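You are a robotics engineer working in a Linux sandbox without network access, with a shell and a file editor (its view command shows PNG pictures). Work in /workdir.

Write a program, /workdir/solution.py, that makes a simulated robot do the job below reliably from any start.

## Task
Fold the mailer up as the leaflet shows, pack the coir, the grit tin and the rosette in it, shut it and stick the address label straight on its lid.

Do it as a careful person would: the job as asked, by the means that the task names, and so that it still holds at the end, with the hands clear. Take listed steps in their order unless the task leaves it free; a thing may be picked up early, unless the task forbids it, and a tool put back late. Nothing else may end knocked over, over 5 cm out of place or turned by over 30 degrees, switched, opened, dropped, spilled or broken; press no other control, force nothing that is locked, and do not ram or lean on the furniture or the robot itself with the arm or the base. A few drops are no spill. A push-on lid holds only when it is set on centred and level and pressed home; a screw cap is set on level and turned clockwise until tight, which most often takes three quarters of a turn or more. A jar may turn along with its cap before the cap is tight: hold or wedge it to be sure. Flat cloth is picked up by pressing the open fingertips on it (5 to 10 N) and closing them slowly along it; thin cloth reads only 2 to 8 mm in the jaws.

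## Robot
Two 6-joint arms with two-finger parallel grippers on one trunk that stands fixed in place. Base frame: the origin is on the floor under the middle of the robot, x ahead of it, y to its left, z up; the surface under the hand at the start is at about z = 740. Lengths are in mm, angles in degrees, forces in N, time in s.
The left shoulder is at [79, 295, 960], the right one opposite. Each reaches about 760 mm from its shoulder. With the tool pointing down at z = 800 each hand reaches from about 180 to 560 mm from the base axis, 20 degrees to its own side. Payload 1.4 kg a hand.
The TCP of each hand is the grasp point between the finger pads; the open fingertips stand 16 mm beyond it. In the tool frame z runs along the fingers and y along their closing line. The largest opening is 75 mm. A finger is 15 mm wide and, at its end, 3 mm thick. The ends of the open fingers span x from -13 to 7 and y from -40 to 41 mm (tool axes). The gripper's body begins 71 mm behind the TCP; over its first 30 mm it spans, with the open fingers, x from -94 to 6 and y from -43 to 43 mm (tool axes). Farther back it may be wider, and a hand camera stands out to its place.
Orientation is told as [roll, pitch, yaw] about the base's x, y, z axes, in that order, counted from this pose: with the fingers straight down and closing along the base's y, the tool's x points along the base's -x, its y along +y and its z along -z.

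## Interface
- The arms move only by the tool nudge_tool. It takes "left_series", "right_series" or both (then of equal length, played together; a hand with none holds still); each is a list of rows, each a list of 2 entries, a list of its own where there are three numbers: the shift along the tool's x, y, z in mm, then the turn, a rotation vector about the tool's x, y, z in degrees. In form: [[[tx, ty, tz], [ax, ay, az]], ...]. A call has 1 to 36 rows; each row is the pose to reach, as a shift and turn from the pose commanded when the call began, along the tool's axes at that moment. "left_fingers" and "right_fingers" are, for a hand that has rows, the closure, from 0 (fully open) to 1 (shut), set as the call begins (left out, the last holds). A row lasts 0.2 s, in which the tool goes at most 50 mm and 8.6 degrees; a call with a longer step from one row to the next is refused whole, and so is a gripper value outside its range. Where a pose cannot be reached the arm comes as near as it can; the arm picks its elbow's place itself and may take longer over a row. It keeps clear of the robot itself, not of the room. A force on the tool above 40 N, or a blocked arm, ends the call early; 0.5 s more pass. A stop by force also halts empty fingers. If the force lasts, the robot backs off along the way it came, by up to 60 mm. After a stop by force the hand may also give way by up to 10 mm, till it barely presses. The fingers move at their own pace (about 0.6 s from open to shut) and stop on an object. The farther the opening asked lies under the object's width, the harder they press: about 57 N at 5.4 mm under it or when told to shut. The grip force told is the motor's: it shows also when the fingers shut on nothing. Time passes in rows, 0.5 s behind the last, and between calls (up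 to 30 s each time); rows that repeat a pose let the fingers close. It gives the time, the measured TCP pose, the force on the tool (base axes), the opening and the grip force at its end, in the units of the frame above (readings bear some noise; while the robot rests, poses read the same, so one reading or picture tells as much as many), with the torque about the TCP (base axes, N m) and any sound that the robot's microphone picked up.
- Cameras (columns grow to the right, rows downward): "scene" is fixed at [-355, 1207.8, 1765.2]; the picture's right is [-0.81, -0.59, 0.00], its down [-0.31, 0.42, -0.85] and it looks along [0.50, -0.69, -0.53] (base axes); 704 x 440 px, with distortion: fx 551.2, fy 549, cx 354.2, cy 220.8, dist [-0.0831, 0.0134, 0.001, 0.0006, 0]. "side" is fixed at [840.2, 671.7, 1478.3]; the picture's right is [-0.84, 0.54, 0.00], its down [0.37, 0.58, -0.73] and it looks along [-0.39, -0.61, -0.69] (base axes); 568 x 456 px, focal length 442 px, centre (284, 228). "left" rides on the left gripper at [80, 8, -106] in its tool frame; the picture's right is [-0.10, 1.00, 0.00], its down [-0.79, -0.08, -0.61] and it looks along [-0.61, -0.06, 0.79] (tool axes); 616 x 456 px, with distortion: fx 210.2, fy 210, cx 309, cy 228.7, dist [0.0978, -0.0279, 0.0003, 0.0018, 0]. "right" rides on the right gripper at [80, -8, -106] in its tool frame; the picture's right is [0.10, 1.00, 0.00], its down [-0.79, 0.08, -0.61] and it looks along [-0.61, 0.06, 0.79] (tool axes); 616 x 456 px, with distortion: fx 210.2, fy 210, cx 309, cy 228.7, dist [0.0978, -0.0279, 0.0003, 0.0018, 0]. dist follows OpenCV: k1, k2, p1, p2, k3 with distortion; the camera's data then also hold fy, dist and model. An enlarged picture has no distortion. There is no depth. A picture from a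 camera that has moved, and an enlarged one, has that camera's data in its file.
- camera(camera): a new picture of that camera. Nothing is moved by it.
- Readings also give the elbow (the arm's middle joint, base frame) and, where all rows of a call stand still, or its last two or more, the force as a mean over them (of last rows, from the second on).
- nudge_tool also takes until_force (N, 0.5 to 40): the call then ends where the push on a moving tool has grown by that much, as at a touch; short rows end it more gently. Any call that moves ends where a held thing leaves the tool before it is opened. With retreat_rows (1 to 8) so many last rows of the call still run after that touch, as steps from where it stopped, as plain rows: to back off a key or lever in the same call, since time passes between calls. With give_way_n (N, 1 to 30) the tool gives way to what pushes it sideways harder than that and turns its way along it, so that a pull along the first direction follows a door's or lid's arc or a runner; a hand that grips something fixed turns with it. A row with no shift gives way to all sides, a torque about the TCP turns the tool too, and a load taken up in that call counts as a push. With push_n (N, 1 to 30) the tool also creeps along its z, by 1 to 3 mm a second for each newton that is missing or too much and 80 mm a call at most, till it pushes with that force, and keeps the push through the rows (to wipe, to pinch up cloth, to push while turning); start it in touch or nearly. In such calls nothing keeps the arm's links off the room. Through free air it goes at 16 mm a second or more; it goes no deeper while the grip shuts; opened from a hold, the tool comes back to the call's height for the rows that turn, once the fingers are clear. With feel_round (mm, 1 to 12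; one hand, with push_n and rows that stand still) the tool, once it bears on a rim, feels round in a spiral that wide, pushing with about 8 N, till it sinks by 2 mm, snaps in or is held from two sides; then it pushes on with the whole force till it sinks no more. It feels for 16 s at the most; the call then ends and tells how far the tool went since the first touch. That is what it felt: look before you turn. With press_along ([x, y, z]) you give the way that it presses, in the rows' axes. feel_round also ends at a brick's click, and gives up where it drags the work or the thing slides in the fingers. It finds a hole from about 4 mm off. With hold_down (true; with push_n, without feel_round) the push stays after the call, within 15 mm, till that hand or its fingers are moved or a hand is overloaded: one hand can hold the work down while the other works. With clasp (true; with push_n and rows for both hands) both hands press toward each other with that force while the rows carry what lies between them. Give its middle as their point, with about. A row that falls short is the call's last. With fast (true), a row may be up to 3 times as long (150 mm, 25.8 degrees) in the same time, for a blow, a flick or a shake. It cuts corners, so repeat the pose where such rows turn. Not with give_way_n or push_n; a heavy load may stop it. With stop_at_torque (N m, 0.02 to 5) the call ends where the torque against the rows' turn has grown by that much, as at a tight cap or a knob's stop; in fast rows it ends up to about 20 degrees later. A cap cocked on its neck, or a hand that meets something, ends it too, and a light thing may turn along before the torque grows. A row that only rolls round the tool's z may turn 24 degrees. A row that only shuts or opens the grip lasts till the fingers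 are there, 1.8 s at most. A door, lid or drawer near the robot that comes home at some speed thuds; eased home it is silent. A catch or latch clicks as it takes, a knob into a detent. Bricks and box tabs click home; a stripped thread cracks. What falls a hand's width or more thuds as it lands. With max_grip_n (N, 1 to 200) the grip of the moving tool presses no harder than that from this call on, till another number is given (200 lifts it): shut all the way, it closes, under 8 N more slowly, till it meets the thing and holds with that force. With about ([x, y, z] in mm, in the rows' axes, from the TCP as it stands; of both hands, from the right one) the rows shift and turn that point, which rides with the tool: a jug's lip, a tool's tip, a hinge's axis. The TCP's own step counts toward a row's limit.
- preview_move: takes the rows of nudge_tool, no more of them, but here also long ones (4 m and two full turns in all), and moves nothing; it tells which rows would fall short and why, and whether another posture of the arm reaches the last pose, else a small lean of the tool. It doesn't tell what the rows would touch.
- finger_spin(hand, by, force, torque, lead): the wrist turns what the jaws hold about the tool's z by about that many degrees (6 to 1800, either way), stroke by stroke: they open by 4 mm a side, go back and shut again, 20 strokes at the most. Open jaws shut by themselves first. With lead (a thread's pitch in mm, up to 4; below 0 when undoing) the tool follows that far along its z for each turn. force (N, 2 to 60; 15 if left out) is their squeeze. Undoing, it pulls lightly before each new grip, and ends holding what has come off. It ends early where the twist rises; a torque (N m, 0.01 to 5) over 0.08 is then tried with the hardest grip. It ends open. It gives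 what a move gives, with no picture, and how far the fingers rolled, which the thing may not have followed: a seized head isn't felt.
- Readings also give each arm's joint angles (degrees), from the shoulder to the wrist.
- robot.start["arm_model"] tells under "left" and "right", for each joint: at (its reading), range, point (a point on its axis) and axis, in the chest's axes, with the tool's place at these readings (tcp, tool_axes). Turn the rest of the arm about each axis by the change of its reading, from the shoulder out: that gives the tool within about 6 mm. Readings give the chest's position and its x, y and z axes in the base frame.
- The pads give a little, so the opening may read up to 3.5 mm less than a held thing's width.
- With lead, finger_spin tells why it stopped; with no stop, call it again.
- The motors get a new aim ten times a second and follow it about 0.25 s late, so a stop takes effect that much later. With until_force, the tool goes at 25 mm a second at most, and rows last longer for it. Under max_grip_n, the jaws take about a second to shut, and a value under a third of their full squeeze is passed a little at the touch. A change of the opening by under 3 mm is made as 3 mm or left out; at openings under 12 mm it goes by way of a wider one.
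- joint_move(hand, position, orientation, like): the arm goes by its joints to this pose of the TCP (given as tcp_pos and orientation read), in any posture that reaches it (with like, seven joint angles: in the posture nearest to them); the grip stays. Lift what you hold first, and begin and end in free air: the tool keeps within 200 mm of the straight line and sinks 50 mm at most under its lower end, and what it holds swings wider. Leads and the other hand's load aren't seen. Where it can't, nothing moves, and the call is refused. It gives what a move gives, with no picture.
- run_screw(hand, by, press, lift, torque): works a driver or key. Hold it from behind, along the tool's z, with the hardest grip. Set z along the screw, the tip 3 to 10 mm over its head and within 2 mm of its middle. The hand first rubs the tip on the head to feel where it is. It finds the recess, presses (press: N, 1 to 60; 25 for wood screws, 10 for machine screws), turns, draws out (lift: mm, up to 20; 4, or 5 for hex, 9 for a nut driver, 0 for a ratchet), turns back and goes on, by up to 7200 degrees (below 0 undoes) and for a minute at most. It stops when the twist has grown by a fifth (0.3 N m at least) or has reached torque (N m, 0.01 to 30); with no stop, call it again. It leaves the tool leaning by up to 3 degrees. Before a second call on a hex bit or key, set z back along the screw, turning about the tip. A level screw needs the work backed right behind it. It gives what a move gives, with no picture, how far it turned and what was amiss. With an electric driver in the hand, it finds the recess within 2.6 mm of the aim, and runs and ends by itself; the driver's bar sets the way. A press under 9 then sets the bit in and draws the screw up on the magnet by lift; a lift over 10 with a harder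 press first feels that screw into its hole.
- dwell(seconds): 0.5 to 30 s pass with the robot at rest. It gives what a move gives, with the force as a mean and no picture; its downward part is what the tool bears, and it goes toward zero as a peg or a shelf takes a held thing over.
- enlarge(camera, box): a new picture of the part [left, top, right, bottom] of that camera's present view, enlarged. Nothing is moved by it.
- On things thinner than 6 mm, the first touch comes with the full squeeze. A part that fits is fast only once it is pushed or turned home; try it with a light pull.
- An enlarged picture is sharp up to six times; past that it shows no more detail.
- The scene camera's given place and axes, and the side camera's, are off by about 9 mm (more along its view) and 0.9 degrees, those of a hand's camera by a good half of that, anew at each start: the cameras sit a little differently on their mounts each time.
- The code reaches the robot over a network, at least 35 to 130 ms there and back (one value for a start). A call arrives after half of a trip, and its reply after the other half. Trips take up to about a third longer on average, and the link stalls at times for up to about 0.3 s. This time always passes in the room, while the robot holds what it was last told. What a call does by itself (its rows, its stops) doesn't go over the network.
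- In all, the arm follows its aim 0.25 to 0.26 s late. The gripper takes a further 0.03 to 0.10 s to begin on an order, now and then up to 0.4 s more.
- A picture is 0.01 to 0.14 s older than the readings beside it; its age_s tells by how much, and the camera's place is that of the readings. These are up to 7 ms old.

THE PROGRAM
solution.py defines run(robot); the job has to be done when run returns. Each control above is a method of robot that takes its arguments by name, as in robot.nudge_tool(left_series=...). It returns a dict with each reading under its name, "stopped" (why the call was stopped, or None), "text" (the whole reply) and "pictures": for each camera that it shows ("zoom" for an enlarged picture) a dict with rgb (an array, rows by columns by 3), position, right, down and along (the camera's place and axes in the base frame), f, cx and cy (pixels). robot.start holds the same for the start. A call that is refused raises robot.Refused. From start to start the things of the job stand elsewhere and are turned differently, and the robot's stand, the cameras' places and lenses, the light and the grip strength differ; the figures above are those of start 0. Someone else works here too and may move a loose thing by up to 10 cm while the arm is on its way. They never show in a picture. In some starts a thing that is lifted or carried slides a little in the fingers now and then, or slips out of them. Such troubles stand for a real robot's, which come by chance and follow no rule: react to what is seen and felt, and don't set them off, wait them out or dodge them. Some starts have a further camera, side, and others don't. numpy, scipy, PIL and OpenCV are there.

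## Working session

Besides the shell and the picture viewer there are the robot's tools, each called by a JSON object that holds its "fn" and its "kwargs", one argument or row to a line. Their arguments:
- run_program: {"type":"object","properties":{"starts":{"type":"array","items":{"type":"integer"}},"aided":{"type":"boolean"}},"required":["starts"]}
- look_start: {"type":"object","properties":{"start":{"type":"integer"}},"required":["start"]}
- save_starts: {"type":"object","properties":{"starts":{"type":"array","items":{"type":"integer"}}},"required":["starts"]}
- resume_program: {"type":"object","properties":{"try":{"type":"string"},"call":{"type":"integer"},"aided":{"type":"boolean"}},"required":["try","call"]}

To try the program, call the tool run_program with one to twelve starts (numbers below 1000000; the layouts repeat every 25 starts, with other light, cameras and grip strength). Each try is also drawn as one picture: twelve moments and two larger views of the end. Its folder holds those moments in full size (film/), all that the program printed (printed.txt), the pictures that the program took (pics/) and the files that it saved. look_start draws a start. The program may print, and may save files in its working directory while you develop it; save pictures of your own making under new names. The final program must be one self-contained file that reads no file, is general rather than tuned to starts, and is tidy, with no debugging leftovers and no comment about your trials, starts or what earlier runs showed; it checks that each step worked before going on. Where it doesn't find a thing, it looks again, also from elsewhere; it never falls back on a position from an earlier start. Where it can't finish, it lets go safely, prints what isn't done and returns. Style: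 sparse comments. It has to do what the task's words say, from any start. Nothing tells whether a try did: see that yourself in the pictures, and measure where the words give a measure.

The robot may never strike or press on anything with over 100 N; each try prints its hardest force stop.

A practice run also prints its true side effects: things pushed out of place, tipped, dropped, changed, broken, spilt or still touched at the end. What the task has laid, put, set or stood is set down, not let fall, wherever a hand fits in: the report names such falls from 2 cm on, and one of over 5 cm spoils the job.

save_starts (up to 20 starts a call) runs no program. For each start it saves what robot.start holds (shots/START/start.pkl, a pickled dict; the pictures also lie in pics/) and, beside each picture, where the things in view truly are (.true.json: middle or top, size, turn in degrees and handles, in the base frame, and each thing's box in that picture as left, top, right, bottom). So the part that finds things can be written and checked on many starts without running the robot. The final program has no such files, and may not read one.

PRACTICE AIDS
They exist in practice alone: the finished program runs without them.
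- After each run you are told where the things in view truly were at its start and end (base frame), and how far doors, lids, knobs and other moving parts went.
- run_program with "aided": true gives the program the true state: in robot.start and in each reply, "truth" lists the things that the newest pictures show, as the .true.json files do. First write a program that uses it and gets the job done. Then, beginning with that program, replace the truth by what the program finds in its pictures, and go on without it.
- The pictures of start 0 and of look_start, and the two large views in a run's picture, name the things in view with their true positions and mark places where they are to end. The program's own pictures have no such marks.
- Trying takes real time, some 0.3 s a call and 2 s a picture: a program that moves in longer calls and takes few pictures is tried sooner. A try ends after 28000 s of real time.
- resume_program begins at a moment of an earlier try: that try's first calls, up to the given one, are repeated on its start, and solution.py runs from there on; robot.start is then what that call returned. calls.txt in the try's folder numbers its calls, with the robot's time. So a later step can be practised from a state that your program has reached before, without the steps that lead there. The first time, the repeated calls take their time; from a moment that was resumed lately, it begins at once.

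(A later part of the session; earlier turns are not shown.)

```bash
cd /workdir; ls; wc -l *.py; cat core.py
```

```text
__pycache__
cat.py
chk.py
core.py
dev.py
lg
lib0.py
model.py
pics
plotlay.py
runs
shots
solution.py
start0
steps.py
t1.py
v
vis.py
   10 cat.py
   16 chk.py
  122 core.py
   67 dev.py
  159 lib0.py
   92 model.py
   25 plotlay.py
   10 solution.py
  149 steps.py
   18 t1.py
   16 vis.py
  684 total
import sys, os
import numpy as np, cv2
from PIL import Image
from scipy.spatial.transform import Rotation as Rot
np.set_printoptions(precision=1,suppress=True,linewidth=170)
from lib0 import R0,ori2R,R2ori,rv,logR,unit,sd,cd,SG,LIM,fk,ik,toolR,KP,tolog,extra,proj,CAM
L,R='left','right'
OTHER={L:R,R:L}
UP=np.array([0,0,1.]); TIP=np.array([1,0,16.]); EDGE=np.array([7,0,16.])
def vec(*v): return np.array(v,float)
def lean(ta=0,tb=0):
    "direction from the fingertip to the wrist for a lean away from the robot (ta) and outward (tb)"
    return unit([np.tan(np.radians(ta)),np.tan(np.radians(tb)),1])
def slant(el,az):
    "the same from an elevation and an azimuth counted from outward toward the lid"
    return vec(cd(el)*sd(az),cd(el)*cd(az),sd(el))
class Frame:
    def __init__(s,x,y,yaw,z=740.):
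        s.o=vec(x,y,z); s.yaw=yaw; s.R=rv([0,0,yaw])
    def axes(s,h): return s.R*[1,SG[h],1]
    def __call__(s,h,tip,up=UP,cam=(-1,0,0),at=TIP,pad=None):
        A=s.axes(h); T=toolR(-A@up,A@vec(*cam)); p=s.o+A@vec(*tip)-T@at
        if pad is not None:
            d=A@vec(*pad); p=p-T[:,1]*np.sign(T[:,1]@d)*np.linalg.norm(d)
        return p,T
    def local(s,h,X): return s.axes(h).T@(X-s.o)
class Bot:
    def __init__(s,robot):
        s.r=robot; s.last=robot.start; s.cmd={}; s.th={}; s.pressed={}; s.note(robot.start)
        for h in SG: s.sync(h)
    def note(s,r):
        if 'left_tcp_pos' in r: s.last=r
        for t in r.get('truth',[]): s.th[t['name']]=t
        s.fresh={t['name'] for t in r.get('truth',[])}
        return r
    def pose(s,h): return np.array(s.last[h+'_tcp_pos']),ori2R(s.last[h+'_orientation'])
    def tip(s,h,at=TIP): p,T=s.pose(h); return p+T@at
    def F(s,h): return np.array(s.last.get(h+'_mean force',s.last[h+'_wrist_force']))
    def width(s,h): return s.last[h+'_grip_width']
    def sync(s,*hs):
        for h in hs: s.cmd[h]=s.pose(h)
    def send(s,rows,jaws={},**kw):
        N=len(next(iter(rows.values())))
        for i in range(0,N,36):
            a=dict(kw)
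            for h in rows:
                p0,T0=s.cmd[h]
                a[h+'_series']=[[(T0.T@(p-p0)).round(3).tolist(),logR(T0.T@T).round(3).tolist()] for p,T in rows[h][i:i+36]]
                if h in jaws: a[h+'_fingers']=1-jaws[h]/75
                if 'along' in kw: a['press_along']=(T0.T@unit(a.pop('along'))).round(4).tolist()
            r=s.note(s.r.nudge_tool(**a))
            for h in rows: s.cmd[h]=rows[h][i:i+36][-1]
            if 'out of reach' in r['text']: print('  SHORT',extra(r)[0][:5],extra(r)[0][64:170]); s.sync(*rows); break
            if r['stopped']:
                print('  STOP',r['stopped'][:120]); s.sync(*rows); break
        return r
    def go(s,ways,jaws={},step=25,turn=6,rest=0,**kw):
        ways={h:[s.cmd[h]]+(w if isinstance(w,list) else [w]) for h,w in ways.items()}
        rows={h:[] for h in ways}
        for k in range(1,max(len(w) for w in ways.values())):
            seg={h:(w[min(k-1,len(w)-1)],w[min(k,len(w)-1)]) for h,w in ways.items()}
            n=max(int(np.ceil(max(np.linalg.norm(b[0]-a[0])/step,np.linalg.norm(logR(a[1].T@b[1]))/turn,1e-3))) for a,b in seg.values())
            for h,(a,b) in seg.items():
                d=logR(a[1].T@b[1])
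                rows[h]+=[(a[0]+(b[0]-a[0])*i/n,a[1]@rv(d*i/n)) for i in range(1,n+1)]
        return s.send({h:w+w[-1:]*rest for h,w in rows.items()},jaws,**kw)
    def shift(s,ways,jaws={},**kw):
        return s.send({h:[(s.cmd[h][0]+d,s.cmd[h][1]) for d in ds] for h,ds in ways.items()},jaws,**kw)
    def settle(s,goals,tries=2,tol=1.2):
        for i in range(tries):
            e={h:g[0]-s.pose(h)[0] for h,g in goals.items()}
            if max(np.linalg.norm(v) for v in e.values())<tol: break
            s.shift({h:[v*.8]*2 for h,v in e.items()})
        for h,g in goals.items(): s.cmd[h]=(np.array(g[0]),s.cmd[h][1])
    def turn(s,h,axis,angle,at,step=3,jaws={},rest=1,**kw):
        p,T=s.cmd[h]; c=p+T@at; n=int(abs(angle)/step)+1
        Rs=[rv(axis*angle*min(1,i/n)) for i in range(1,n+1+rest)]
        return s.send({h:[(c+Q@(p-c),Q@T) for Q in Rs]},jaws,**kw)
    def give(s,h,F,at=TIP):
        "command shift that makes a fingertip push with the force F"
        P,A,T=fk(h,np.array(s.last[h+'_joint angles'])[[0,1,3,4,5,6]])
        J=np.cross(A,(P[6]+T@at-P[:6])/1000).T
        return 1000*J@((J.T@vec(*F))/KP)
    def feel(s,h,force=8):
        "lowers the hand till it stands on something"
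        for rows in (5,3,3,3,3,3):
            z=s.tip(h)[2]; s.shift({h:[0*UP]*rows},push_n=force,along=-UP)
            if z-s.tip(h)[2]<1 or s.F(h)[2]>force+1: return True
    def hold(s,h,force=22,brace=0*UP):
        s.feel(h); s.pressed[h]=0*UP; more=force-8
        for i in range(3):
            g=s.give(h,-UP*more+brace*(i==0)); n=int(np.linalg.norm(g)/8)+1; s.pressed[h]=s.pressed[h]+g
            s.shift({h:[g*min(1,i/n) for i in range(1,n+2)]})
            more=force+2-s.F(h)[2]
            if more<5: break
    def unhold(s,h,up=50*UP):
        g=s.pressed.pop(h,0*UP); s.shift({h:[-g/2,-g,-g]+[-g+up*i/3 for i in (1,2,3,3)]}); s.sync(h)
    # development aids
    def pic(s,cam,name=None):
        p=s.note(s.r.camera(camera=cam))['pictures'][cam]
        if name: Image.fromarray(p['rgb']).save(name+'.png')
        return p
    def zoom(s,cam,X,w,name):
        if not hasattr(s,'cams'): s.cams=dict(s.r.start.get('pictures',{}))
        if cam not in s.cams: s.cams[cam]=s.pic(cam)
        c=proj(s.cams[cam],X); H,W=s.cams[cam]['rgb'].shape[:2]
        h=w*H/W; x=np.clip(c[0],w,W-w); y=np.clip(c[1],h,H-h)
        p=s.note(s.r.enlarge(camera=cam,box=[int(x-w),int(y-h),int(x+w),int(y+h)]))['pictures']['zoom']
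        Image.fromarray(p['rgb']).save(name+'.png'); return p
    def truth(s):
        m=s.th['mailer']; return Frame(m['centre'][0],m['centre'][1],m['yaw']+90)
    def st(s,M,tag,h,*names,at=EDGE):
        m=s.th['mailer']; d=M.R.T@(np.array(m['centre'])-M.o)
        A=' '.join('%s=%s'%(''.join(w[0] for w in n.split()),'%.0f'%s.th['mailer '+n]['now'] if 'mailer '+n in s.fresh else '?') for n in names)
        print(tag,h[0],M.local(h,s.tip(h,at)).round(),'F',s.F(h).round(),'w%.0f'%s.width(h),'oF%.0f'%s.F(OTHER[h])[2],A,'u',np.degrees(np.arcsin(M.axes(h).T@-s.pose(h)[1][:,2])).round().astype(int)[:2],*([np.array(s.last[h+'_joint angles'])[[0,1,3,4,5,6]].round().astype(int)] if getattr(s,'q',0) else []),'M %.0f %.0f %.0f r%.0f t%.0f'%(*d,m['yaw']+90-M.yaw,m['tilt']))
    def all(s):
        m=s.th['mailer']
        print('  ALL',' | '.join(f"{n[7:]} {t['now']:.0f}" for n,t in s.th.items() if 'now' in t and abs(t['now'])>2 and n in s.fresh),'| M',m['centre'],m['yaw']+90,m['tilt'])
def lead(h,pose,F,at=EDGE):
    "the command that brings a fingertip to this pose against the force F"
    P,A,T=fk(h,ik(h,*pose)[0]); J=np.cross(A,(P[6]+T@at-P[:6])/1000).T
    return pose[0]+1000*J@((J.T@F)/KP),pose[1]
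```

```bash
cd /workdir; cat steps.py; cat solution.py
```

```text
from core import *
def drag(B,M,T,pts=(10,135,0)):
    at=lambda F,h,z: (F(h,vec(*pts)+UP*z)[0]+(F.R@R0-R0)@TIP,R0)
    B.go({h:[at(M,h,70),at(M,h,14)] for h in SG},{h:0 for h in SG},rest=1)
    for h in SG: B.feel(h)
    goal={h:B.pose(h)[0]+at(T,h,0)[0]-at(M,h,0)[0] for h in SG}
    for i in range(4):
        d={h:(goal[h]-B.pose(h)[0])*[1,1,0] for h in SG}; far=max(np.linalg.norm(v) for v in d.values())
        if far<4: break
        n=int(far/12)+1
        B.shift({h:[d[h]*min(1,i/n) for i in range(1,n+2)] for h in SG},push_n=6); B.st(T,'drag',L,at=TIP)
    B.sync(L,R); B.shift({h:[UP*z for z in (4,15,40,70,70)] for h in SG}); B.sync(L,R); B.st(T,'up',L,at=TIP)
def hinge(a,b,th,r,rw=0,e=0):
    "a point of the lid assembly and its axes, with the back wall at th degrees"
    rh=vec(cd(th),0,sd(th)); n=vec(-sd(th),0,cd(th)); w=vec(0,cd(e),0)+n*sd(e)
    return vec(a,b,1.5)+r*rh+rw*w,rh,n,w
def wing_pose(M,wall,lid,e,inc=0,rw=56,d=(0,0,0),r=69):
    p,rh,n,w=hinge(64+69*cd(wall),93,lid,r,rw,e)
    return M(L,p+UP*69*sd(wall)+d,w*cd(inc)+rh*sd(inc),-rh,vec(-3,0,-2))
def pinch_wing(B,M,e=35):
    s=lambda t: B.st(M,t,L,'left lid wing','lid','back wall')
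    G=lambda *a,**k: wing_pose(M,*a,**k)
    B.go({L:[G(0,0,e,d=(0,34,70)),G(0,0,e,d=(0,32,3))]},{L:46},rest=1); B.settle({L:G(0,0,e,d=(0,32,0))}); s('set')
    B.go({L:G(0,0,e)},step=8,rest=1); s('in')
    B.go({L:G(0,0,e)},{L:0},rest=4); s('shut')
def carry(B,M,ahead=80):
    s=lambda t: B.st(M,t,L,'left lid wing','lid','back wall','left back ear')
    G=lambda th,e,inc=0,**k: wing_pose(M,th,th,e,inc,**k)
    H=lambda z: M(R,(-35,35,z),lean(-20,10),(0,1,0))
    B.go({R:[H(90),H(14)]},{R:0},rest=1); B.hold(R,22); s('held')
    B.go({L:[G(*v) for v in [(12,33),(25,30),(45,26,3),(70,20,10),(90,15,22),(70,16,20),(46,18,16)]]},step=12,rest=1); s('rest')
    B.unhold(R,30*UP); s('free')
    M=Frame(*(M.o+M.R@(ahead,0,0))[:2],M.yaw)
    B.go({L:G(46,18,16),R:H(40)},step=15); s('moved')
    B.go({R:H(14)},rest=1); B.hold(R,22); s('held')
    B.go({L:[G(*v) for v in [(70,16,22),(90,10,30),(104,0,32)]]+[G(106,0,32,d=(0,0,-10))]},step=12,rest=1); s(106)
    B.unhold(R,M.R@(-12,-10,25)); s('free')
    P=lambda a,b,z: M(R,(a,b,z),lean(-3,5),heading(0))
    B.go({R:[M(R,(-55,120,60),lean(-20,10),heading(0)),M(R,(-45,210,130),lean(-14,8),heading(0))]}); s('away')
    B.go({L:[G(125,-5,32,d=(0,0,-10)),G(144,-10,32,d=(0,0,-10))],R:P(40,220,130)},step=16,rest=1); s(142)
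    return M
def flatten(B,M0):
    M=B.truth(); s=lambda t: B.st(M0,t,L,'left lid wing','lid','back wall','left back ear'); r=lambda t: B.st(M,t,R,'back wall','lid','right back ear',at=TIP)
    G=lambda wall,lid,e=-10,f=0,dz=0: lead(L,wing_pose(M,wall,lid,e,32,r=66,d=(0,0,dz)),f*M.R@(sd(lid),0,-cd(lid)))
    P=lambda a,b,z,ta=7: M(R,(a,b,z),lean(ta,5),heading(0))
    B.go({R:[P(22,50,110,0),P(22,50,56)]},rest=1); s('on'); r('on')
    for th,f in ((142,3),(156,7),(167,6),(173,6),(178,5)):
        B.go({L:G(min(th,160),138,dz=-4),R:lead(R,P(64+57*cd(th),50,2+60*sd(th)),M.R@(-f,0,-2*f),TIP)},step=5,rest=1); r(th)
    B.go({L:[G(158,120,-3,3),G(158,102,4,4)]},step=8,rest=1); s('bent'); r('bent')
    B.zoom('scene',M.o+(40,0,60),130,'s1')
    B.go({L:[G(155,130,-6),G(140,132,-8,0,-5)],R:[B.cmd[R],P(20,50,60)]},step=12); s('eased')
    B.go({R:[P(40,70,110,0),P(90,230,130,0)]}); s('off')
    B.go({L:[G(120,100,2,0,-4),G(94,70,12,0,-3)]},step=12,rest=1); s('up')
    p,T=B.cmd[L]; B.go({L:(p,T)},{L:36},rest=2); B.go({L:(p-T[:,2]*45,T)},step=15,rest=1); s('off')
    B.zoom('scene',M.o+(40,0,60),130,'s2')
def wing_pry(B,M):
    s=lambda t: B.st(M,t,L,'left lid wing','lid',at=TIP)
    pry(B,M,L,(206,154),(0,-1,0),(-1,0,0),side=.28,angle=36,s=s)
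def pry(B,M,h,edge,d,cam,side=0,angle=40,s=lambda t:0,wait=0,force=24,grip=9,w=75):
    "one fingertip pins the card at a crease, the other squeezes the flap's edge, and the hand rolls the flap up"
    d=vec(*d); up=unit(UP-d*.1+vec(*cam)*side)
    W=lambda z: M(h,vec(*edge,z)-d*8,up,cam,TIP,pad=-d*w/2)
    B.go({h:[W(100),W(12)]},{h:w},rest=1)
    d=M.axes(h)@d; ax=np.cross(UP,d); k=np.sign(B.cmd[h][1][:,1]@d); outer,inner=TIP-(0,w/2*k,0),TIP+(0,w/2*k,0)
    B.feel(h); s('down'); p0=B.pose(h)[0]
    B.shift({h:[d*min(24,5*i) for i in range(1,8)]},push_n=3,along=-UP); s('slid')
    B.shift({h:[-d*(18-(B.pose(h)[0]-p0)@d)]*2},push_n=3,along=-UP); s('eased')
    B.shift({h:[0*UP]*5},push_n=force,along=-UP); s('pressed')
    for i in range(12):
        share=.5-np.array(B.last[h+'_moment'])@ax/(w/1000*B.F(h)[2]); print(' %.2f'%share,end='')
        if share>.6: break
        B.turn(h,ax,1.2,outer,push_n=force,along=-UP,rest=1)
    B.shift({h:[0*UP]*6},{h:0},push_n=force,along=-UP,max_grip_n=grip); s('shut')
    if B.width(h)<62: raise SystemExit('missed')
    B.turn(h,ax,angle,inner,step=3,push_n=force,along=-UP); s('roll')
    if wait: B.note(B.r.dwell(seconds=wait)); s('wait')
    B.shift({h:[0*UP]*2},{h:75},max_grip_n=200); s('open')
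    B.sync(h); B.shift({h:[(UP-d*.4)*z for z in (4,8,12,25,40)]}); B.sync(h); s('off')
def front_pose(M,th,r,f,ta,tb=12,az=35,b=42):
    n=vec(sd(th),0,cd(th))
    return lead(L,M(L,vec(-64-r*cd(th),b,1.5+r*sd(th))-n*3,lean(ta,tb),heading(az),EDGE),M.R@n*f)
def front_push(B,M):
    s=lambda t: B.st(M,t,L,'front wall','back wall','left front ear')
    W=lambda a,z,fa=0,fz=0,tb=15: lead(L,M(L,(a,40,z),lean(-18,tb),heading(0),EDGE,pad=(-15,0,0)),M.R@(fa,0,fz))
    H=lambda a,z: M(R,(a,25,z),lean(-3,14),heading(0))
    B.go({L:[W(-125,100),W(-144,60),W(-144,8)],R:[H(-30,130),H(5,80),H(19,14)]},{L:30,R:0},rest=1); B.settle({L:W(-144,3)}); s('near')
    B.hold(R,26); B.st(M,'held',R,'back wall',at=TIP)
    B.go({L:W(-130,2,5)},step=6,rest=1); s('under')
    B.go({L:[W(*v) for v in [(-126,15,6,3),(-117,27,6,3,18),(-97,35,6,3,24),(-76,44,6.5,2,30)]]},step=6,rest=1); s('up')
    B.go({L:[W(-105,50,0,0,24),W(-112,80),W(-138,75)]},step=15); s('out')
    P=lambda *a,**k: front_pose(M,*a,**k)
    B.go({L:[P(25,85,0,-24,az=0),P(28,72,0,-24,az=0)]},{L:0},rest=1); s('behind')
    for w in [[(40,58,2,-25,12,5),(65,52,5,-30,12,15),(90,50,6,-36,12,25)],[(120,51,6,-38)],[(140,52,10,-38)],[(150,53,20,-36)],[(158,53,25,-34)],[(164,53,25,-34)]]:
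        B.go({L:[P(*v) for v in w]},step=6,rest=1); s(w[-1][0])
    B.zoom('scene',M.o+(0,0,40),130,'s1')
    B.go({L:[P(150,53,8,-36),P(130,53,0,-38),P(90,55,0,-36,12,25),P(60,80,0,-30,12,10),P(70,140,0,-20,12,0)]},step=15,rest=1); s('off')
    B.unhold(R,M.R@(-15,0,100)); s('free')
    B.zoom('scene',M.o+(0,0,40),130,'s2')
def heading(c): return vec(sd(c),cd(c),0)
def ear_pose(M,h,e,eps,r,wall=78,z=32,off=4,c=205,ta=-6,tb=12,F=0):
    "e is -1 for a front ear and 1 for a back ear"
    n=vec(-e*cd(eps),-sd(eps),0); p=vec(e*(64+z/np.tan(np.radians(wall))-r*sd(eps)),100+r*cd(eps),z)-n*off
    return lead(h,M(h,p,lean(ta,tb),heading(c),vec(4,0,16)),M.axes(h)@n*F)
def hold_pose(M,h,z): return M(h,(10,10,z),lean(-8,30),heading(-20))
def ears(B,M,h,which=((-1,'front'),(1,'back'))):
    o=OTHER[h]
    B.go({h:M(h,(-90,165,130),lean(-6,8),heading(205)),o:[hold_pose(M,o,130),hold_pose(M,o,14)]},{h:0,o:0},rest=1); B.hold(o,26)
    for e,n in which:
        s=lambda t: B.st(M,t,h,'%s %s ear'%(h,n),n+' wall',at=vec(4,0,16))
        c=198 if e<0 else 190
        P=lambda eps,r,off=4,F=2,z=36: ear_pose(M,h,e,eps,r,78,z,off,c,-6-max(0,e)*eps/13,8+eps/10,F)
        B.go({h:[P(0,52,22,0,100),P(0,50,22,0)] if e<0 else [P(20,80,-20,0,85),P(0,82,42,0,85),P(0,80,42,0),P(0,52,42,0),P(0,50,10,0)]},rest=1)
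        B.go({h:[P(*v) for v in [(20,48),(45,46),(70,45),(90,44),(120,44),(150,44)]]},step=8,rest=1); s('in')
        B.go({h:[P(110,44,4,0),P(70,48,8,0),P(55,55,12,0),P(55,55,12,0,90)]},step=15,rest=1); s('off')
    B.zoom('scene',M.o+(0,0,40),130,'s'+h)
    B.unhold(o,110*UP)
def mid_hold(M,h,z): return M(h,(-25,35,z),lean(-10,12))
def side_pose(M,h,b,z,tb,w=0,F=(0,0),k=-1,ta=-10,a=-8):
    "k is -1 for the inner finger and 1 for the outer one"
    up=unit(vec(0,sd(tb),cd(tb))+(np.tan(np.radians(ta)),0,0))
    return lead(h,M(h,(a,b,z),up,at=TIP,pad=vec(0,k*cd(tb),-k*sd(tb))*(w/2+1e-3)),M.axes(h)@vec(0,*F),TIP)
def side_wall(B,M,h):
    o=OTHER[h]; s=lambda t: B.st(M,t,h,h+' outer wall',h+' wall top',h+' inner wall',h+' front ear',h+' back ear','front wall','back wall',at=TIP)
    S=lambda *a,**k: side_pose(M,h,*a,**k)
    B.go({h:[S(250,80,15),S(266,50,26),S(264,8,26)],o:[mid_hold(M,o,120),mid_hold(M,o,120),mid_hold(M,o,14)]},{h:0,o:0},rest=1); B.hold(o,26); B.settle({h:S(264,4,26)}); s('near')
    for w in [[(242,3,26,0,(-3,0))],[(240,20,26,0,(-3,1)),(235,38,26,0,(-3,1))],[(222,56,28,0,(-2,1)),(205,74,30,0,(-2,1))],[(180,92,32,0,(-1,1)),(145,112,35,0,(-2,0))],[(106,122,40,0,(-3,0))]]:
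        B.go({h:[S(*v) for v in w]},step=8,rest=1); s(w[-1][:2]); need(B,h+' outer wall',(w[-1][1]-20)/10)
    B.go({h:S(106,124,45,75,(-3,0))},{h:75},rest=1); s('open')
    B.zoom('scene',M.o+(0,0,40),130,'s1')
    for v in [(72,108,45,75,(-3,-2)),(54,74,45,75,(0,-4))]:
        B.go({h:S(*v)},step=8,rest=1); s(v[:2])
    B.zoom('scene',M.o+(0,0,40),130,'s2')
    for w,tb in [(60,36),(45,27),(30,16),(18,6),(0,0)]:
        B.go({h:S(105,24,tb,max(w,10),(-4,0),1)},{h:w},rest=2,max_grip_n=30); s(w); print(extra(B.last)[:2])
    B.zoom('scene',M.o+(0,0,40),130,'s3')
    B.go({h:S(100,24,0,0)},{h:40},rest=2,max_grip_n=200); s('open')
    B.go({h:S(100,110,0,0)},rest=1); s('up')
    B.unhold(o,110*UP); s('free')
    B.zoom('scene',M.o+(0,0,40),130,'s4')
def need(B,name,least):
    if 'mailer '+name in B.fresh and B.th['mailer '+name]['now']<least: raise SystemExit('FAILED '+name)
def side_pry(B,M,h):
    s=lambda t: B.st(M,t,h,h+' outer wall',h+' wall top',h+' inner wall',at=TIP)
    pry(B,M,h,(-32,250),(0,-1,0),(-1,0,0),side=.1,angle=38,s=s)
def front_pry(B,M):
    s=lambda t: B.st(M,t,L,'front wall',at=TIP)
    pry(B,M,L,(-133.5,22),(1,0,0),(0,1,0),side=.12,angle=34,s=s)
def park(B,*hs):
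    B.go({h:[(B.cmd[h][0]*[1,1,0]+UP*max(900,B.cmd[h][0][2]),B.cmd[h][1]),(vec(300,SG[h]*300,930),R0)] for h in hs},step=40,turn=8)
import sys; sys.path.insert(0,'/workdir')
from steps import *
def run(robot):
    tolog(); B=Bot(robot)
    drag(B,B.truth(),Frame(372,72,0)); park(B,R)
    front_pry(B,B.truth()); side_pry(B,B.truth(),L); park(B,L); side_pry(B,B.truth(),R); B.all()
    if B.th['mailer right inner wall']['now']<10: side_pry(B,B.truth(),R)
    drag(B,B.truth(),Frame(325,75,2)); park(B,R)
    wing_pry(B,B.truth()); M=B.truth(); pinch_wing(B,M); M=carry(B,M); flatten(B,M); park(B,L,R); B.pic('scene'); B.all()
    front_push(B,B.truth()); park(B,L,R); B.pic('scene'); B.all()
```

```bash
cd /workdir; cat model.py; cat lib0.py; cat lg; cat cat.py; cat vis.py
```

```text
from core import *
from scipy.spatial import ConvexHull
# flat outlines (a,b) for the left half; name: parent, hinge point, hinge axis, polygon
def sym(P): return P+[(a,-b) for a,b in P[::-1]]
PARTS={
 'base':(None,None,None,sym([(-64,103),(64,103)])),
 'front':('base',(-64,0),(0,1,0),sym([(-133.5,100),(-64,100)])),
 'back':('base',(64,0),(0,-1,0),sym([(64,100),(133,100)])),
 'lid':('back',(133,0),(0,-1,0),sym([(133,93),(258,93)])),
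 'tuck':('lid',(258,0),(0,-1,0),sym([(258,87),(300,87),(312,83),(318,75),(320,64)]))}
for s,k in ((1,'L'),(-1,'R')):
    m=lambda P:[(a,s*b) for a,b in P]
    PARTS.update({
    'fe'+k:('front',(0,s*100),(s,0,0),m([(-67,100),(-67,157),(-71,161),(-116,161),(-128.5,136),(-131,100)])),
    'be'+k:('back',(0,s*100),(s,0,0),m([(67,100),(67,157),(71,161),(116,161),(128.5,136),(131,100)])),
    'wing'+k:('lid',(0,s*93),(s,0,0),m([(136,93),(136,100),(143,118),(160,137),(188,154),(230,154),(251,93)])),
    'outer'+k:('base',(0,s*103),(s,0,0),m([(-67,103),(67,103),(67,172),(-67,172)])),
    'top'+k:('outer'+k,(0,s*172),(s,0,0),m([(-63,172),(63,172),(63,179),(-63,179)])),
    'inner'+k:('top'+k,(0,s*179),(s,0,0),m([(-62,179),(62,179),(58.5,247),(-58.5,247)]))})
def place(name,A):
    par,p,ax,_=PARTS[name]
    if par is None: return np.eye(3),vec(0,0,1.5)
    Rp,tp=place(par,A); Rk=rv(vec(*ax)*A.get(name,A.get(name[:-1],0))); p=vec(*p,0)
    return Rp@Rk,tp+Rp@(p-Rk@p)
_g={}
def grid(name):
    if name not in _g:
        P=np.array(PARTS[name][3],np.float32); lo,hi=P.min(0),P.max(0)
        G=[(a,b) for a in np.arange(lo[0],hi[0],4) for b in np.arange(lo[1],hi[1],4) if cv2.pointPolygonTest(P,(float(a),float(b)),False)>0]
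        for u,v in zip(P,np.roll(P,1,0)): G+=list(np.linspace(u,v,int(np.linalg.norm(u-v)/2)+2))
        _g[name]=np.c_[np.array(G),np.zeros(len(G))]
    return _g[name]
def cloud(name,A): Rk,t=place(name,A); return grid(name)@Rk.T+t
def box(x,y,z): return np.array([(a,b,c) for a in x for b in y for c in z],float)
def pieces(w):
    y=w/2; out={}
    for s,k in ((1,'+'),(-1,'-')):
        a=[(7,0,16),(7,2.5,16),(-5,0,16),(-5,2.5,16),(7,0,-10),(7,7.5,-10),(-26,0,-10),(-26,7.5,-10)]
        b=[(7,0,-10),(7,7.5,-10),(-26,0,-10),(-26,7.5,-10),(7,0,-52),(7,24,-52),(-52,16,-33),(-52,0,-33),(-72,0,-52),(-72,24,-52)]
        out['tip'+k]=(np.array(a,float)+(0,y,0))*(1,s,1); out['fin'+k]=(np.array(b,float)+(0,y,0))*(1,s,1)
        out['root'+k]=(box((-98,7),(0,24),(-62,-52))+(0,y,0))*(1,s,1)
    out['body']=box((-97,5),(-42,42),(-87,-62)); out['cam']=box((70,100),(-23,23),(-125,-95)); out['stalk']=box((-14,85),(-8,8),(-150,-120))
    out['neck']=box((-74,-14),(-30,30),(-200,-87)); out['motor']=box((-110,-14),(-30,30),(-200,-140))
    return out
_h={}
def clear(pose,w,A,M,names=None,lim=12):
    if w not in _h: _h[w]={k:ConvexHull(P).equations for k,P in pieces(w).items()}
    p,T=pose; res=[]
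    for n in names or PARTS:
        X=(cloud(n,A)@M.R.T+M.o-p)@T
        d={k:(X@E[:,:3].T+E[:,3]).max(1).min()-1.5 for k,E in _h[w].items()}
        res+=[(v,n,k) for k,v in d.items() if v<lim]
    return sorted(res)
def report(tag,h,pose,w,A,M,lim=12):
    q,m=ik(h,*pose); X=np.concatenate(list(pieces(w).values()))@pose[1].T+pose[0]; Y=(X-M.o)@M.axes(h)
    low=X[X[:,2]<850]; l75=Y[Y[:,2]<80]
    seen=set(); c=['ARM/%s %.0f'%(n,v) for v,n in wrist(h,pose,A,M) if v<lim+8][:1]
    for v,n,k in clear(pose,w,A,M,lim=lim):
        if (n,k[:3]) not in seen: seen.add((n,k[:3])); c.append('%s/%s %.0f'%(n,k,v))
    print(tag,'m%.0f'%m,q.round().astype(int),'z%.0f x%.0f b%.0f'%(Y[:,2].min(),low[:,0].min() if len(low) else 999,l75[:,1].max() if len(l75) else 0),' '.join(c))
_s={}
def skin(w):
    if w not in _s:
        out={}
        for k,P in pieces(w).items():
            H=ConvexHull(P); G=[]
            for a,b,c in P[H.simplices]:
                n=int(max(np.linalg.norm(b-a),np.linalg.norm(c-a))/9)+1
                G+=[a+(b-a)*i/n+(c-a)*j/n for i in range(n+1) for j in range(n+1-i)]
            out[k]=np.unique(np.round(G),axis=0)
        _s[w]=(np.concatenate(list(out.values())),np.concatenate([[k]*len(v) for k,v in out.items()]))
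    return _s[w]
def gap(pa,wa,pb,wb):
    from scipy.spatial import cKDTree
    (A,na),(Bq,nb)=skin(wa),skin(wb)
    d,j=cKDTree(Bq@pb[1].T+pb[0]).query(A@pa[1].T+pa[0]); i=d.argmin()
    return round(d[i]),str(na[i]),str(nb[j[i]])
def balls(h,pose):
    v=[28,-48,-26,54,-4,52,42,-89,44]
    q,m=ik(h,*pose); P,A,T=fk(h,q); x4=A[4]*SG[h]; z4=unit(P[3]-P[4]); p=pose[0]; S=[]
    def cap(a,b,rad,n): S.extend(np.r_[a+(b-a)*t,rad] for t in np.linspace(0,1,n))
    cap(P[2],P[3],v[0],10); cap(P[3],P[3]+x4*v[1]-z4*v[2],v[3],3); cap(P[4]+x4*v[4],P[4]+x4*v[5],v[6],4); cap(p+T@(-44,0,-166),p+T@(-44,0,v[7]),v[8],4)
    return np.array(S)
def arms(pl,pr):
    A,Bq=balls(L,pl),balls(R,pr)
    return round((np.linalg.norm(A[:,None,:3]-Bq[:,:3],axis=-1)-A[:,3:]-Bq[:,3]).min())
def wrist(h,pose,A,M,names=('lid','tuck','wingL','wingR')):
    S=balls(h,pose)[:17]; out=[]
    for n in names:
        X=cloud(n,A)@M.R.T+M.o
        out.append(((np.linalg.norm(X[:,None]-S[:,:3],axis=-1)-S[:,3]+6).min(),n))
    return sorted(out)
import numpy as np, json, pickle, os, sys
from PIL import Image
from scipy.spatial.transform import Rotation as Rot
R0=np.diag([-1.,1,-1])
def ori2R(o): return Rot.from_euler('xyz',o,degrees=True).as_matrix()@R0
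def R2ori(R): return Rot.from_matrix(R@R0).as_euler('xyz',degrees=True)
def rv(v): return Rot.from_rotvec(np.radians(v)).as_matrix()
def logR(R): return np.degrees(Rot.from_matrix(R).as_rotvec())
np.set_printoptions(precision=1,suppress=True,linewidth=150)
from vis import proj
SG={'left':1,'right':-1}
LIM=np.array([[-148,173],[-88,118],[2,175],[-88,88],[2,178],[-118,118.]])
def unit(v):
    v=np.asarray(v,float); return v/np.linalg.norm(v)
def fk(h,q):
    s=SG[h]
    P=np.array([[60,300*s,919],[80,300*s,960],[80,300*s,1224],[325,300*s,1284],[325,300*s,1210],[325,300*s,1174.7],[281,300*s,1043.7]],float)
    A=np.array([[0,0,-s],[0,1,0],[0,1,0],[0,1,0],[s,0,0],[0,0,s]],float); T=R0.copy()
    dq=np.array(q,float)-[0,0,90,90,90,0]
    for i in range(6):
        R=rv(A[i]*dq[i]); P[i+1:]=P[i]+(P[i+1:]-P[i])@R.T; A[i+1:]=A[i+1:]@R.T; T=R@T
    return P,A,T
def ik(h,p,R):
    s=SG[h]; W=np.asarray(p,float)+R@[-44,0,-166.3]-[60,300*s,960]
    az=np.arctan2(W[1],W[0]); Rz=rv([0,0,np.degrees(az)]); W=Rz.T@W; T=Rz.T@R
    z=T[:,2]; pitch=np.arctan2(-z[0],-z[2]); side=np.arcsin(np.clip(z[1],-1,1))
    X=W[0]-20+74*np.sin(pitch); Z=W[2]+74*np.cos(pitch)
    L1,L2=264,np.hypot(245,60); D=np.hypot(X,Z)
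    c=(D*D-L1*L1-L2*L2)/(2*L1*L2); e=np.arccos(np.clip(c,-1,1))
    q2=np.arctan2(X,Z)-np.arctan2(L2*np.sin(e),L1+L2*np.cos(e)); q3=e+np.arctan2(60,245)
    M=(rv([0,np.degrees(pitch),0])@rv([np.degrees(side),0,0])).T@T@R0
    q=np.degrees([-s*az,q2,q3,np.pi+pitch-q2-q3,np.pi/2+s*side,s*np.arctan2(M[1,0],M[0,0])])
    m=min((q-LIM[:,0]).min(),(LIM[:,1]-q).min(),(L1+L2-D)*.5)
    return q,m
def toolR(z,x):
    z=unit(z); x=unit(x-z*np.dot(x,z)); return np.stack([x,np.cross(z,x),z],1)
class Bot:
    def __init__(s,robot):
        s.r=robot; s.last=robot.start; s.cmd={}; s.th={}; s.note(robot.start)
        for h in SG: s.sync(h)
    def note(s,r):
        if 'left_tcp_pos' in r: s.last=r
        for t in r.get('truth',[]): s.th[t['name']]=t
        return r
    def pose(s,h): return np.array(s.last[h+'_tcp_pos']),ori2R(s.last[h+'_orientation'])
    def F(s,h): return np.array(s.last.get(h+'_mean force',s.last[h+'_wrist_force']))
    def sync(s,h): s.cmd[h]=s.pose(h)
    def go(s,step=25,turn=6,hold=0,grip={},**kw):
        ways={h:kw.pop(h) for h in SG if h in kw}
        ways={h:[s.cmd[h]]+[(np.array(p,float),R) for p,R in (w if isinstance(w,list) else [w])] for h,w in ways.items()}
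        rows={h:[] for h in ways}
        for k in range(1,max(len(w) for w in ways.values())):
            seg={h:(w[min(k-1,len(w)-1)],w[min(k,len(w)-1)]) for h,w in ways.items()}
            n=max(int(np.ceil(max(np.linalg.norm(b[0]-a[0])/step,np.linalg.norm(logR(a[1].T@b[1]))/turn,1e-3))) for a,b in seg.values())
            for h,(a,b) in seg.items():
                d=logR(a[1].T@b[1])
                rows[h]+=[(a[0]+(b[0]-a[0])*i/n,a[1]@rv(d*i/n)) for i in range(1,n+1)]
        for h in rows: rows[h]+=[rows[h][-1]]*hold
        N=len(next(iter(rows.values())))
        for i in range(0,N,36):
            a=dict(kw)
            for h in rows:
                p0,Rc=s.cmd[h]
                a[h+'_series']=[[(Rc.T@(p-p0)).round(3).tolist(),logR(Rc.T@R).round(3).tolist()] for p,R in rows[h][i:i+36]]
                if h in grip: a[h+'_fingers']=float(grip[h])
            r=s.note(s.r.nudge_tool(**a))
            for h in rows: s.cmd[h]=rows[h][i:i+36][-1]
            for h in rows:
                if h+' hand out of reach' in r['text']: print('  SHORT',extra(r)); s.sync(h)
            if r['stopped']:
                print('  STOP',r['stopped'])
                for h in rows: s.sync(h)
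                break
        return r
    def show(s,tag,*hs):
        for h in hs or SG:
            p,R=s.pose(h)
            print(f"{tag} t={s.last['time_s']} {h} p={p} err={p-s.cmd[h][0]} rot={logR(R@s.cmd[h][1].T)} F={s.F(h)} w={s.last[h+'_grip_width']}")
    def angles(s,*keys):
        print('   ',' | '.join(f"{n[7:]} {t['now']:.0f}" for n,t in s.th.items() if 'now' in t and (any(k in n for k in keys) if keys else abs(t['now'])>1.5)),'| M',s.th['mailer']['centre'],s.th['mailer']['yaw'],s.th['mailer']['tilt'])
    def zoom(s,cam,X,w,name):
        c=proj(s.r.start['pictures'][cam] if cam in s.r.start.get('pictures',{}) else s.pic(cam),X)
        H,W=(440,704) if cam=='scene' else (456,568)
        h=w*H/W; x=np.clip(c[0],w,W-w); y=np.clip(c[1],h,H-h)
        r=s.note(s.r.enlarge(camera=cam,box=[int(x-w),int(y-h),int(x+w),int(y+h)]))
        p=r['pictures']['zoom']; Image.fromarray(p['rgb']).save(name+'.png'); return p
    def pic(s,cam,name=None):
        p=s.note(s.r.camera(camera=cam))['pictures'][cam]
        if name: Image.fromarray(p['rgb']).save(name+'.png')
        return p
TIP=np.array([1,0,16.])
class Frame:
    def __init__(s,B):
        m=B.th['mailer']; s.o=np.array([m['centre'][0],m['centre'][1],740.]); s.R=rv([0,0,m['yaw']+90])
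    def __call__(s,tip,z=(0,0,-1),x=(-1,0,0),at=TIP):
        R=s.R@toolR(z,np.array(x,float)); return s.o+s.R@np.array(tip,float)-R@at,R
    def tip(s,B,h,at=TIP):
        p,R=B.pose(h); return s.R.T@(p+R@at-s.o)
def sd(a): return np.sin(np.radians(a))
def cd(a): return np.cos(np.radians(a))
def tolog():
    sys.stdout=open('log.txt','w',buffering=1)
def extra(r):
    return [l for l in r['text'].split('\n') if not l.startswith(('left_','right_','chest','time_s','left joints','right joints'))]
CAM={'left':dict(position=[80,8,-106],right=unit([-.1,1,0]),down=unit([-.79,-.08,-.61]),along=unit([-.61,-.06,.79]),f=210.2,cx=309,cy=228.7,dist=[.0978,-.0279,.0003,.0018,0]),
     'right':dict(position=[80,-8,-106],right=unit([.1,1,0]),down=unit([-.79,.08,-.61]),along=unit([-.61,.06,.79]),f=210.2,cx=309,cy=228.7,dist=[.0978,-.0279,.0003,.0018,0])}
def hzoom(B,h,at,w,name):
    c=proj(CAM[h],at); hh=w*456/616
    r=B.note(B.r.enlarge(camera=h,box=[int(c[0]-w),int(c[1]-hh),int(c[0]+w),int(c[1]+hh)]))
    p=r['pictures']['zoom']; Image.fromarray(p['rgb']).save(name+'.png'); return p
def touch(B,h,force=6,depth=25,d=(0,0,-1)):
    p,R=B.cmd[h]; o=sys.stdout; sys.stdout=open(os.devnull,'w')
    r=B.go(**{h:(p+np.array(d)*depth,R)},step=3,until_force=force); sys.stdout=o
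    if not r['stopped']: print('  no touch')
    return r
def shift(B,h,d,**k):
    p,R=B.cmd[h]; return B.go(**{h:(p+np.array(d),R)},**k)
def press(B,h,force=18):
    touch(B,h,8)
    for i in range(4):
        f=B.F(h)[2]
        if f>force-2: break
        shift(B,h,(0,0,-min(4,(force-f)/3)),hold=1)
def lean(ta=0,tb=0):
    "tool z for a hand leaning ta deg away from the robot and tb deg to the left"
    return -unit([np.tan(np.radians(ta)),np.tan(np.radians(tb)),1])
def ang(B,*names): return [B.th['mailer '+n]['now'] if 'mailer '+n in B.th else None for n in names]
def mpose(B,M):
    m=B.th['mailer']; return np.r_[M.R.T@(np.array(m['centre'])-M.o),m['yaw']+90-np.degrees(np.arctan2(M.R[1,0],M.R[0,0])),m['tilt']]
def pin(B,h,force=20,d=(0,0,-1),rows=8):
    R=B.cmd[h][1]
    r=B.note(B.r.nudge_tool(**{h+'_series':[[[0,0,0],[0,0,0]]]*rows},push_n=force,press_along=(R.T@unit(d)).round(4).tolist(),hold_down=True))
    B.sync(h); return r
def rel(B,h,ds,along=None,**kw):
    "rows as base-frame shifts from the present command"
    p,R=B.cmd[h]
    if along is not None: kw['press_along']=(R.T@unit(along)).round(4).tolist()
    r=B.note(B.r.nudge_tool(**{h+'_series':[[(R.T@np.array(d,float)).round(3).tolist(),[0,0,0]] for d in ds]},**kw))
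    B.cmd[h]=(p+ds[-1],R)
    if r['stopped']: print('  STOP',r['stopped']); B.sync(h)
    return r
KP=np.array([280,400,400,25,15,10.])
def give(B,h,F,at=TIP):
    "command shift that makes the point at of the tool push with F"
    q=np.array(B.last[h+'_joint angles'])[[0,1,3,4,5,6]]; P,A,T=fk(h,q)
    J=np.cross(A,(P[6]+T@at-P[:6])/1000).T
    return 1000*J@((J.T@np.array(F,float))/KP)
def hold(B,h,force=15,d=(0,0,-1),side=(0,0,0)):
    rel(B,h,[(0,0,0)]*7,d,push_n=4)
    g=give(B,h,unit(d)*(force-4)+side); n=int(np.linalg.norm(g)/8)+1
    rel(B,h,[g*min(1,i/n) for i in range(1,n+2)]); B.held=getattr(B,'held',{}); B.held[h]=g
def unhold(B,h,up=40):
    g=getattr(B,'held',{}).get(h,np.zeros(3)); rel(B,h,[-g/2,-g]+[-g+(0,0,up*i/3) for i in (1,2,3,3)]); B.sync(h)
def settle(B,h,pose,n=2,**k):
    for i in range(n):
        p,R=B.pose(h); e=pose[0]-p
        if np.linalg.norm(e)<1: break
        rel(B,h,[e,e],**k)
    B.cmd[h]=(np.array(pose[0]),B.cmd[h][1])
#!/bin/bash
d=$(ls -d /workdir/runs/* | tail -1); [ -n "$1" ] && d=$(ls -d /workdir/runs/$1_*)
cat $d/log.txt | cut -c1-260; grep -A12 Traceback $d/printed.txt | tail -8; tail -1 $d/calls.txt
import sys,glob
from PIL import Image
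d=sorted(glob.glob('/workdir/runs/*'))[-1] if not sys.argv[1].isdigit() else glob.glob('/workdir/runs/%s_*'%sys.argv[1])[0]
names=[a for a in sys.argv[1:] if not a.isdigit()]
fs=[f for n in names for f in sorted(glob.glob(d+'/'+n+'.png'))]
ims=[Image.open(f) for f in fs]; n=len(ims); c=1 if n==1 else 2 if n<=4 else 3 if n<=9 else 4
w=min(704,1600//c); h=int(w*max(i.size[1]/i.size[0] for i in ims))
W=Image.new('RGB',(w*c,h*((n+c-1)//c)))
for j,i in enumerate(ims): W.paste(i.resize((w,int(w*i.size[1]/i.size[0])),Image.LANCZOS),((j%c)*w,(j//c)*h))
W.save('/workdir/v/a.png'); print(d,[f.split('/')[-1] for f in fs])
import numpy as np, cv2, pickle
from PIL import Image
def proj(p,X):
    X=np.asarray(X,float); d=X-np.asarray(p['position'])
    x=d@np.asarray(p['right']); y=d@np.asarray(p['down']); z=d@np.asarray(p['along'])
    x=x/z; y=y/z
    if 'dist' in p:
        k1,k2,p1,p2,k3=p['dist']; r2=x*x+y*y; g=1+k1*r2+k2*r2*r2+k3*r2**3
        x,y=x*g+2*p1*x*y+p2*(r2+2*x*x), y*g+p1*(r2+2*y*y)+2*p2*x*y
    return np.stack([p['f']*x+p['cx'],p.get('fy',p['f'])*y+p['cy']],-1)
def rect(p,c,yaw,z,ur,vr,s):
    u=np.arange(ur[0],ur[1],1/s); v=np.arange(vr[1],vr[0],-1/s)
    U,V=np.meshgrid(u,v); a=np.radians(yaw)
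    X=np.stack([c[0]+U*np.cos(a)-V*np.sin(a),c[1]+U*np.sin(a)+V*np.cos(a),U*0+z],-1)
    m=proj(p,X).astype(np.float32)
    return cv2.remap(p['rgb'],m[...,0],m[...,1],cv2.INTER_CUBIC)
```

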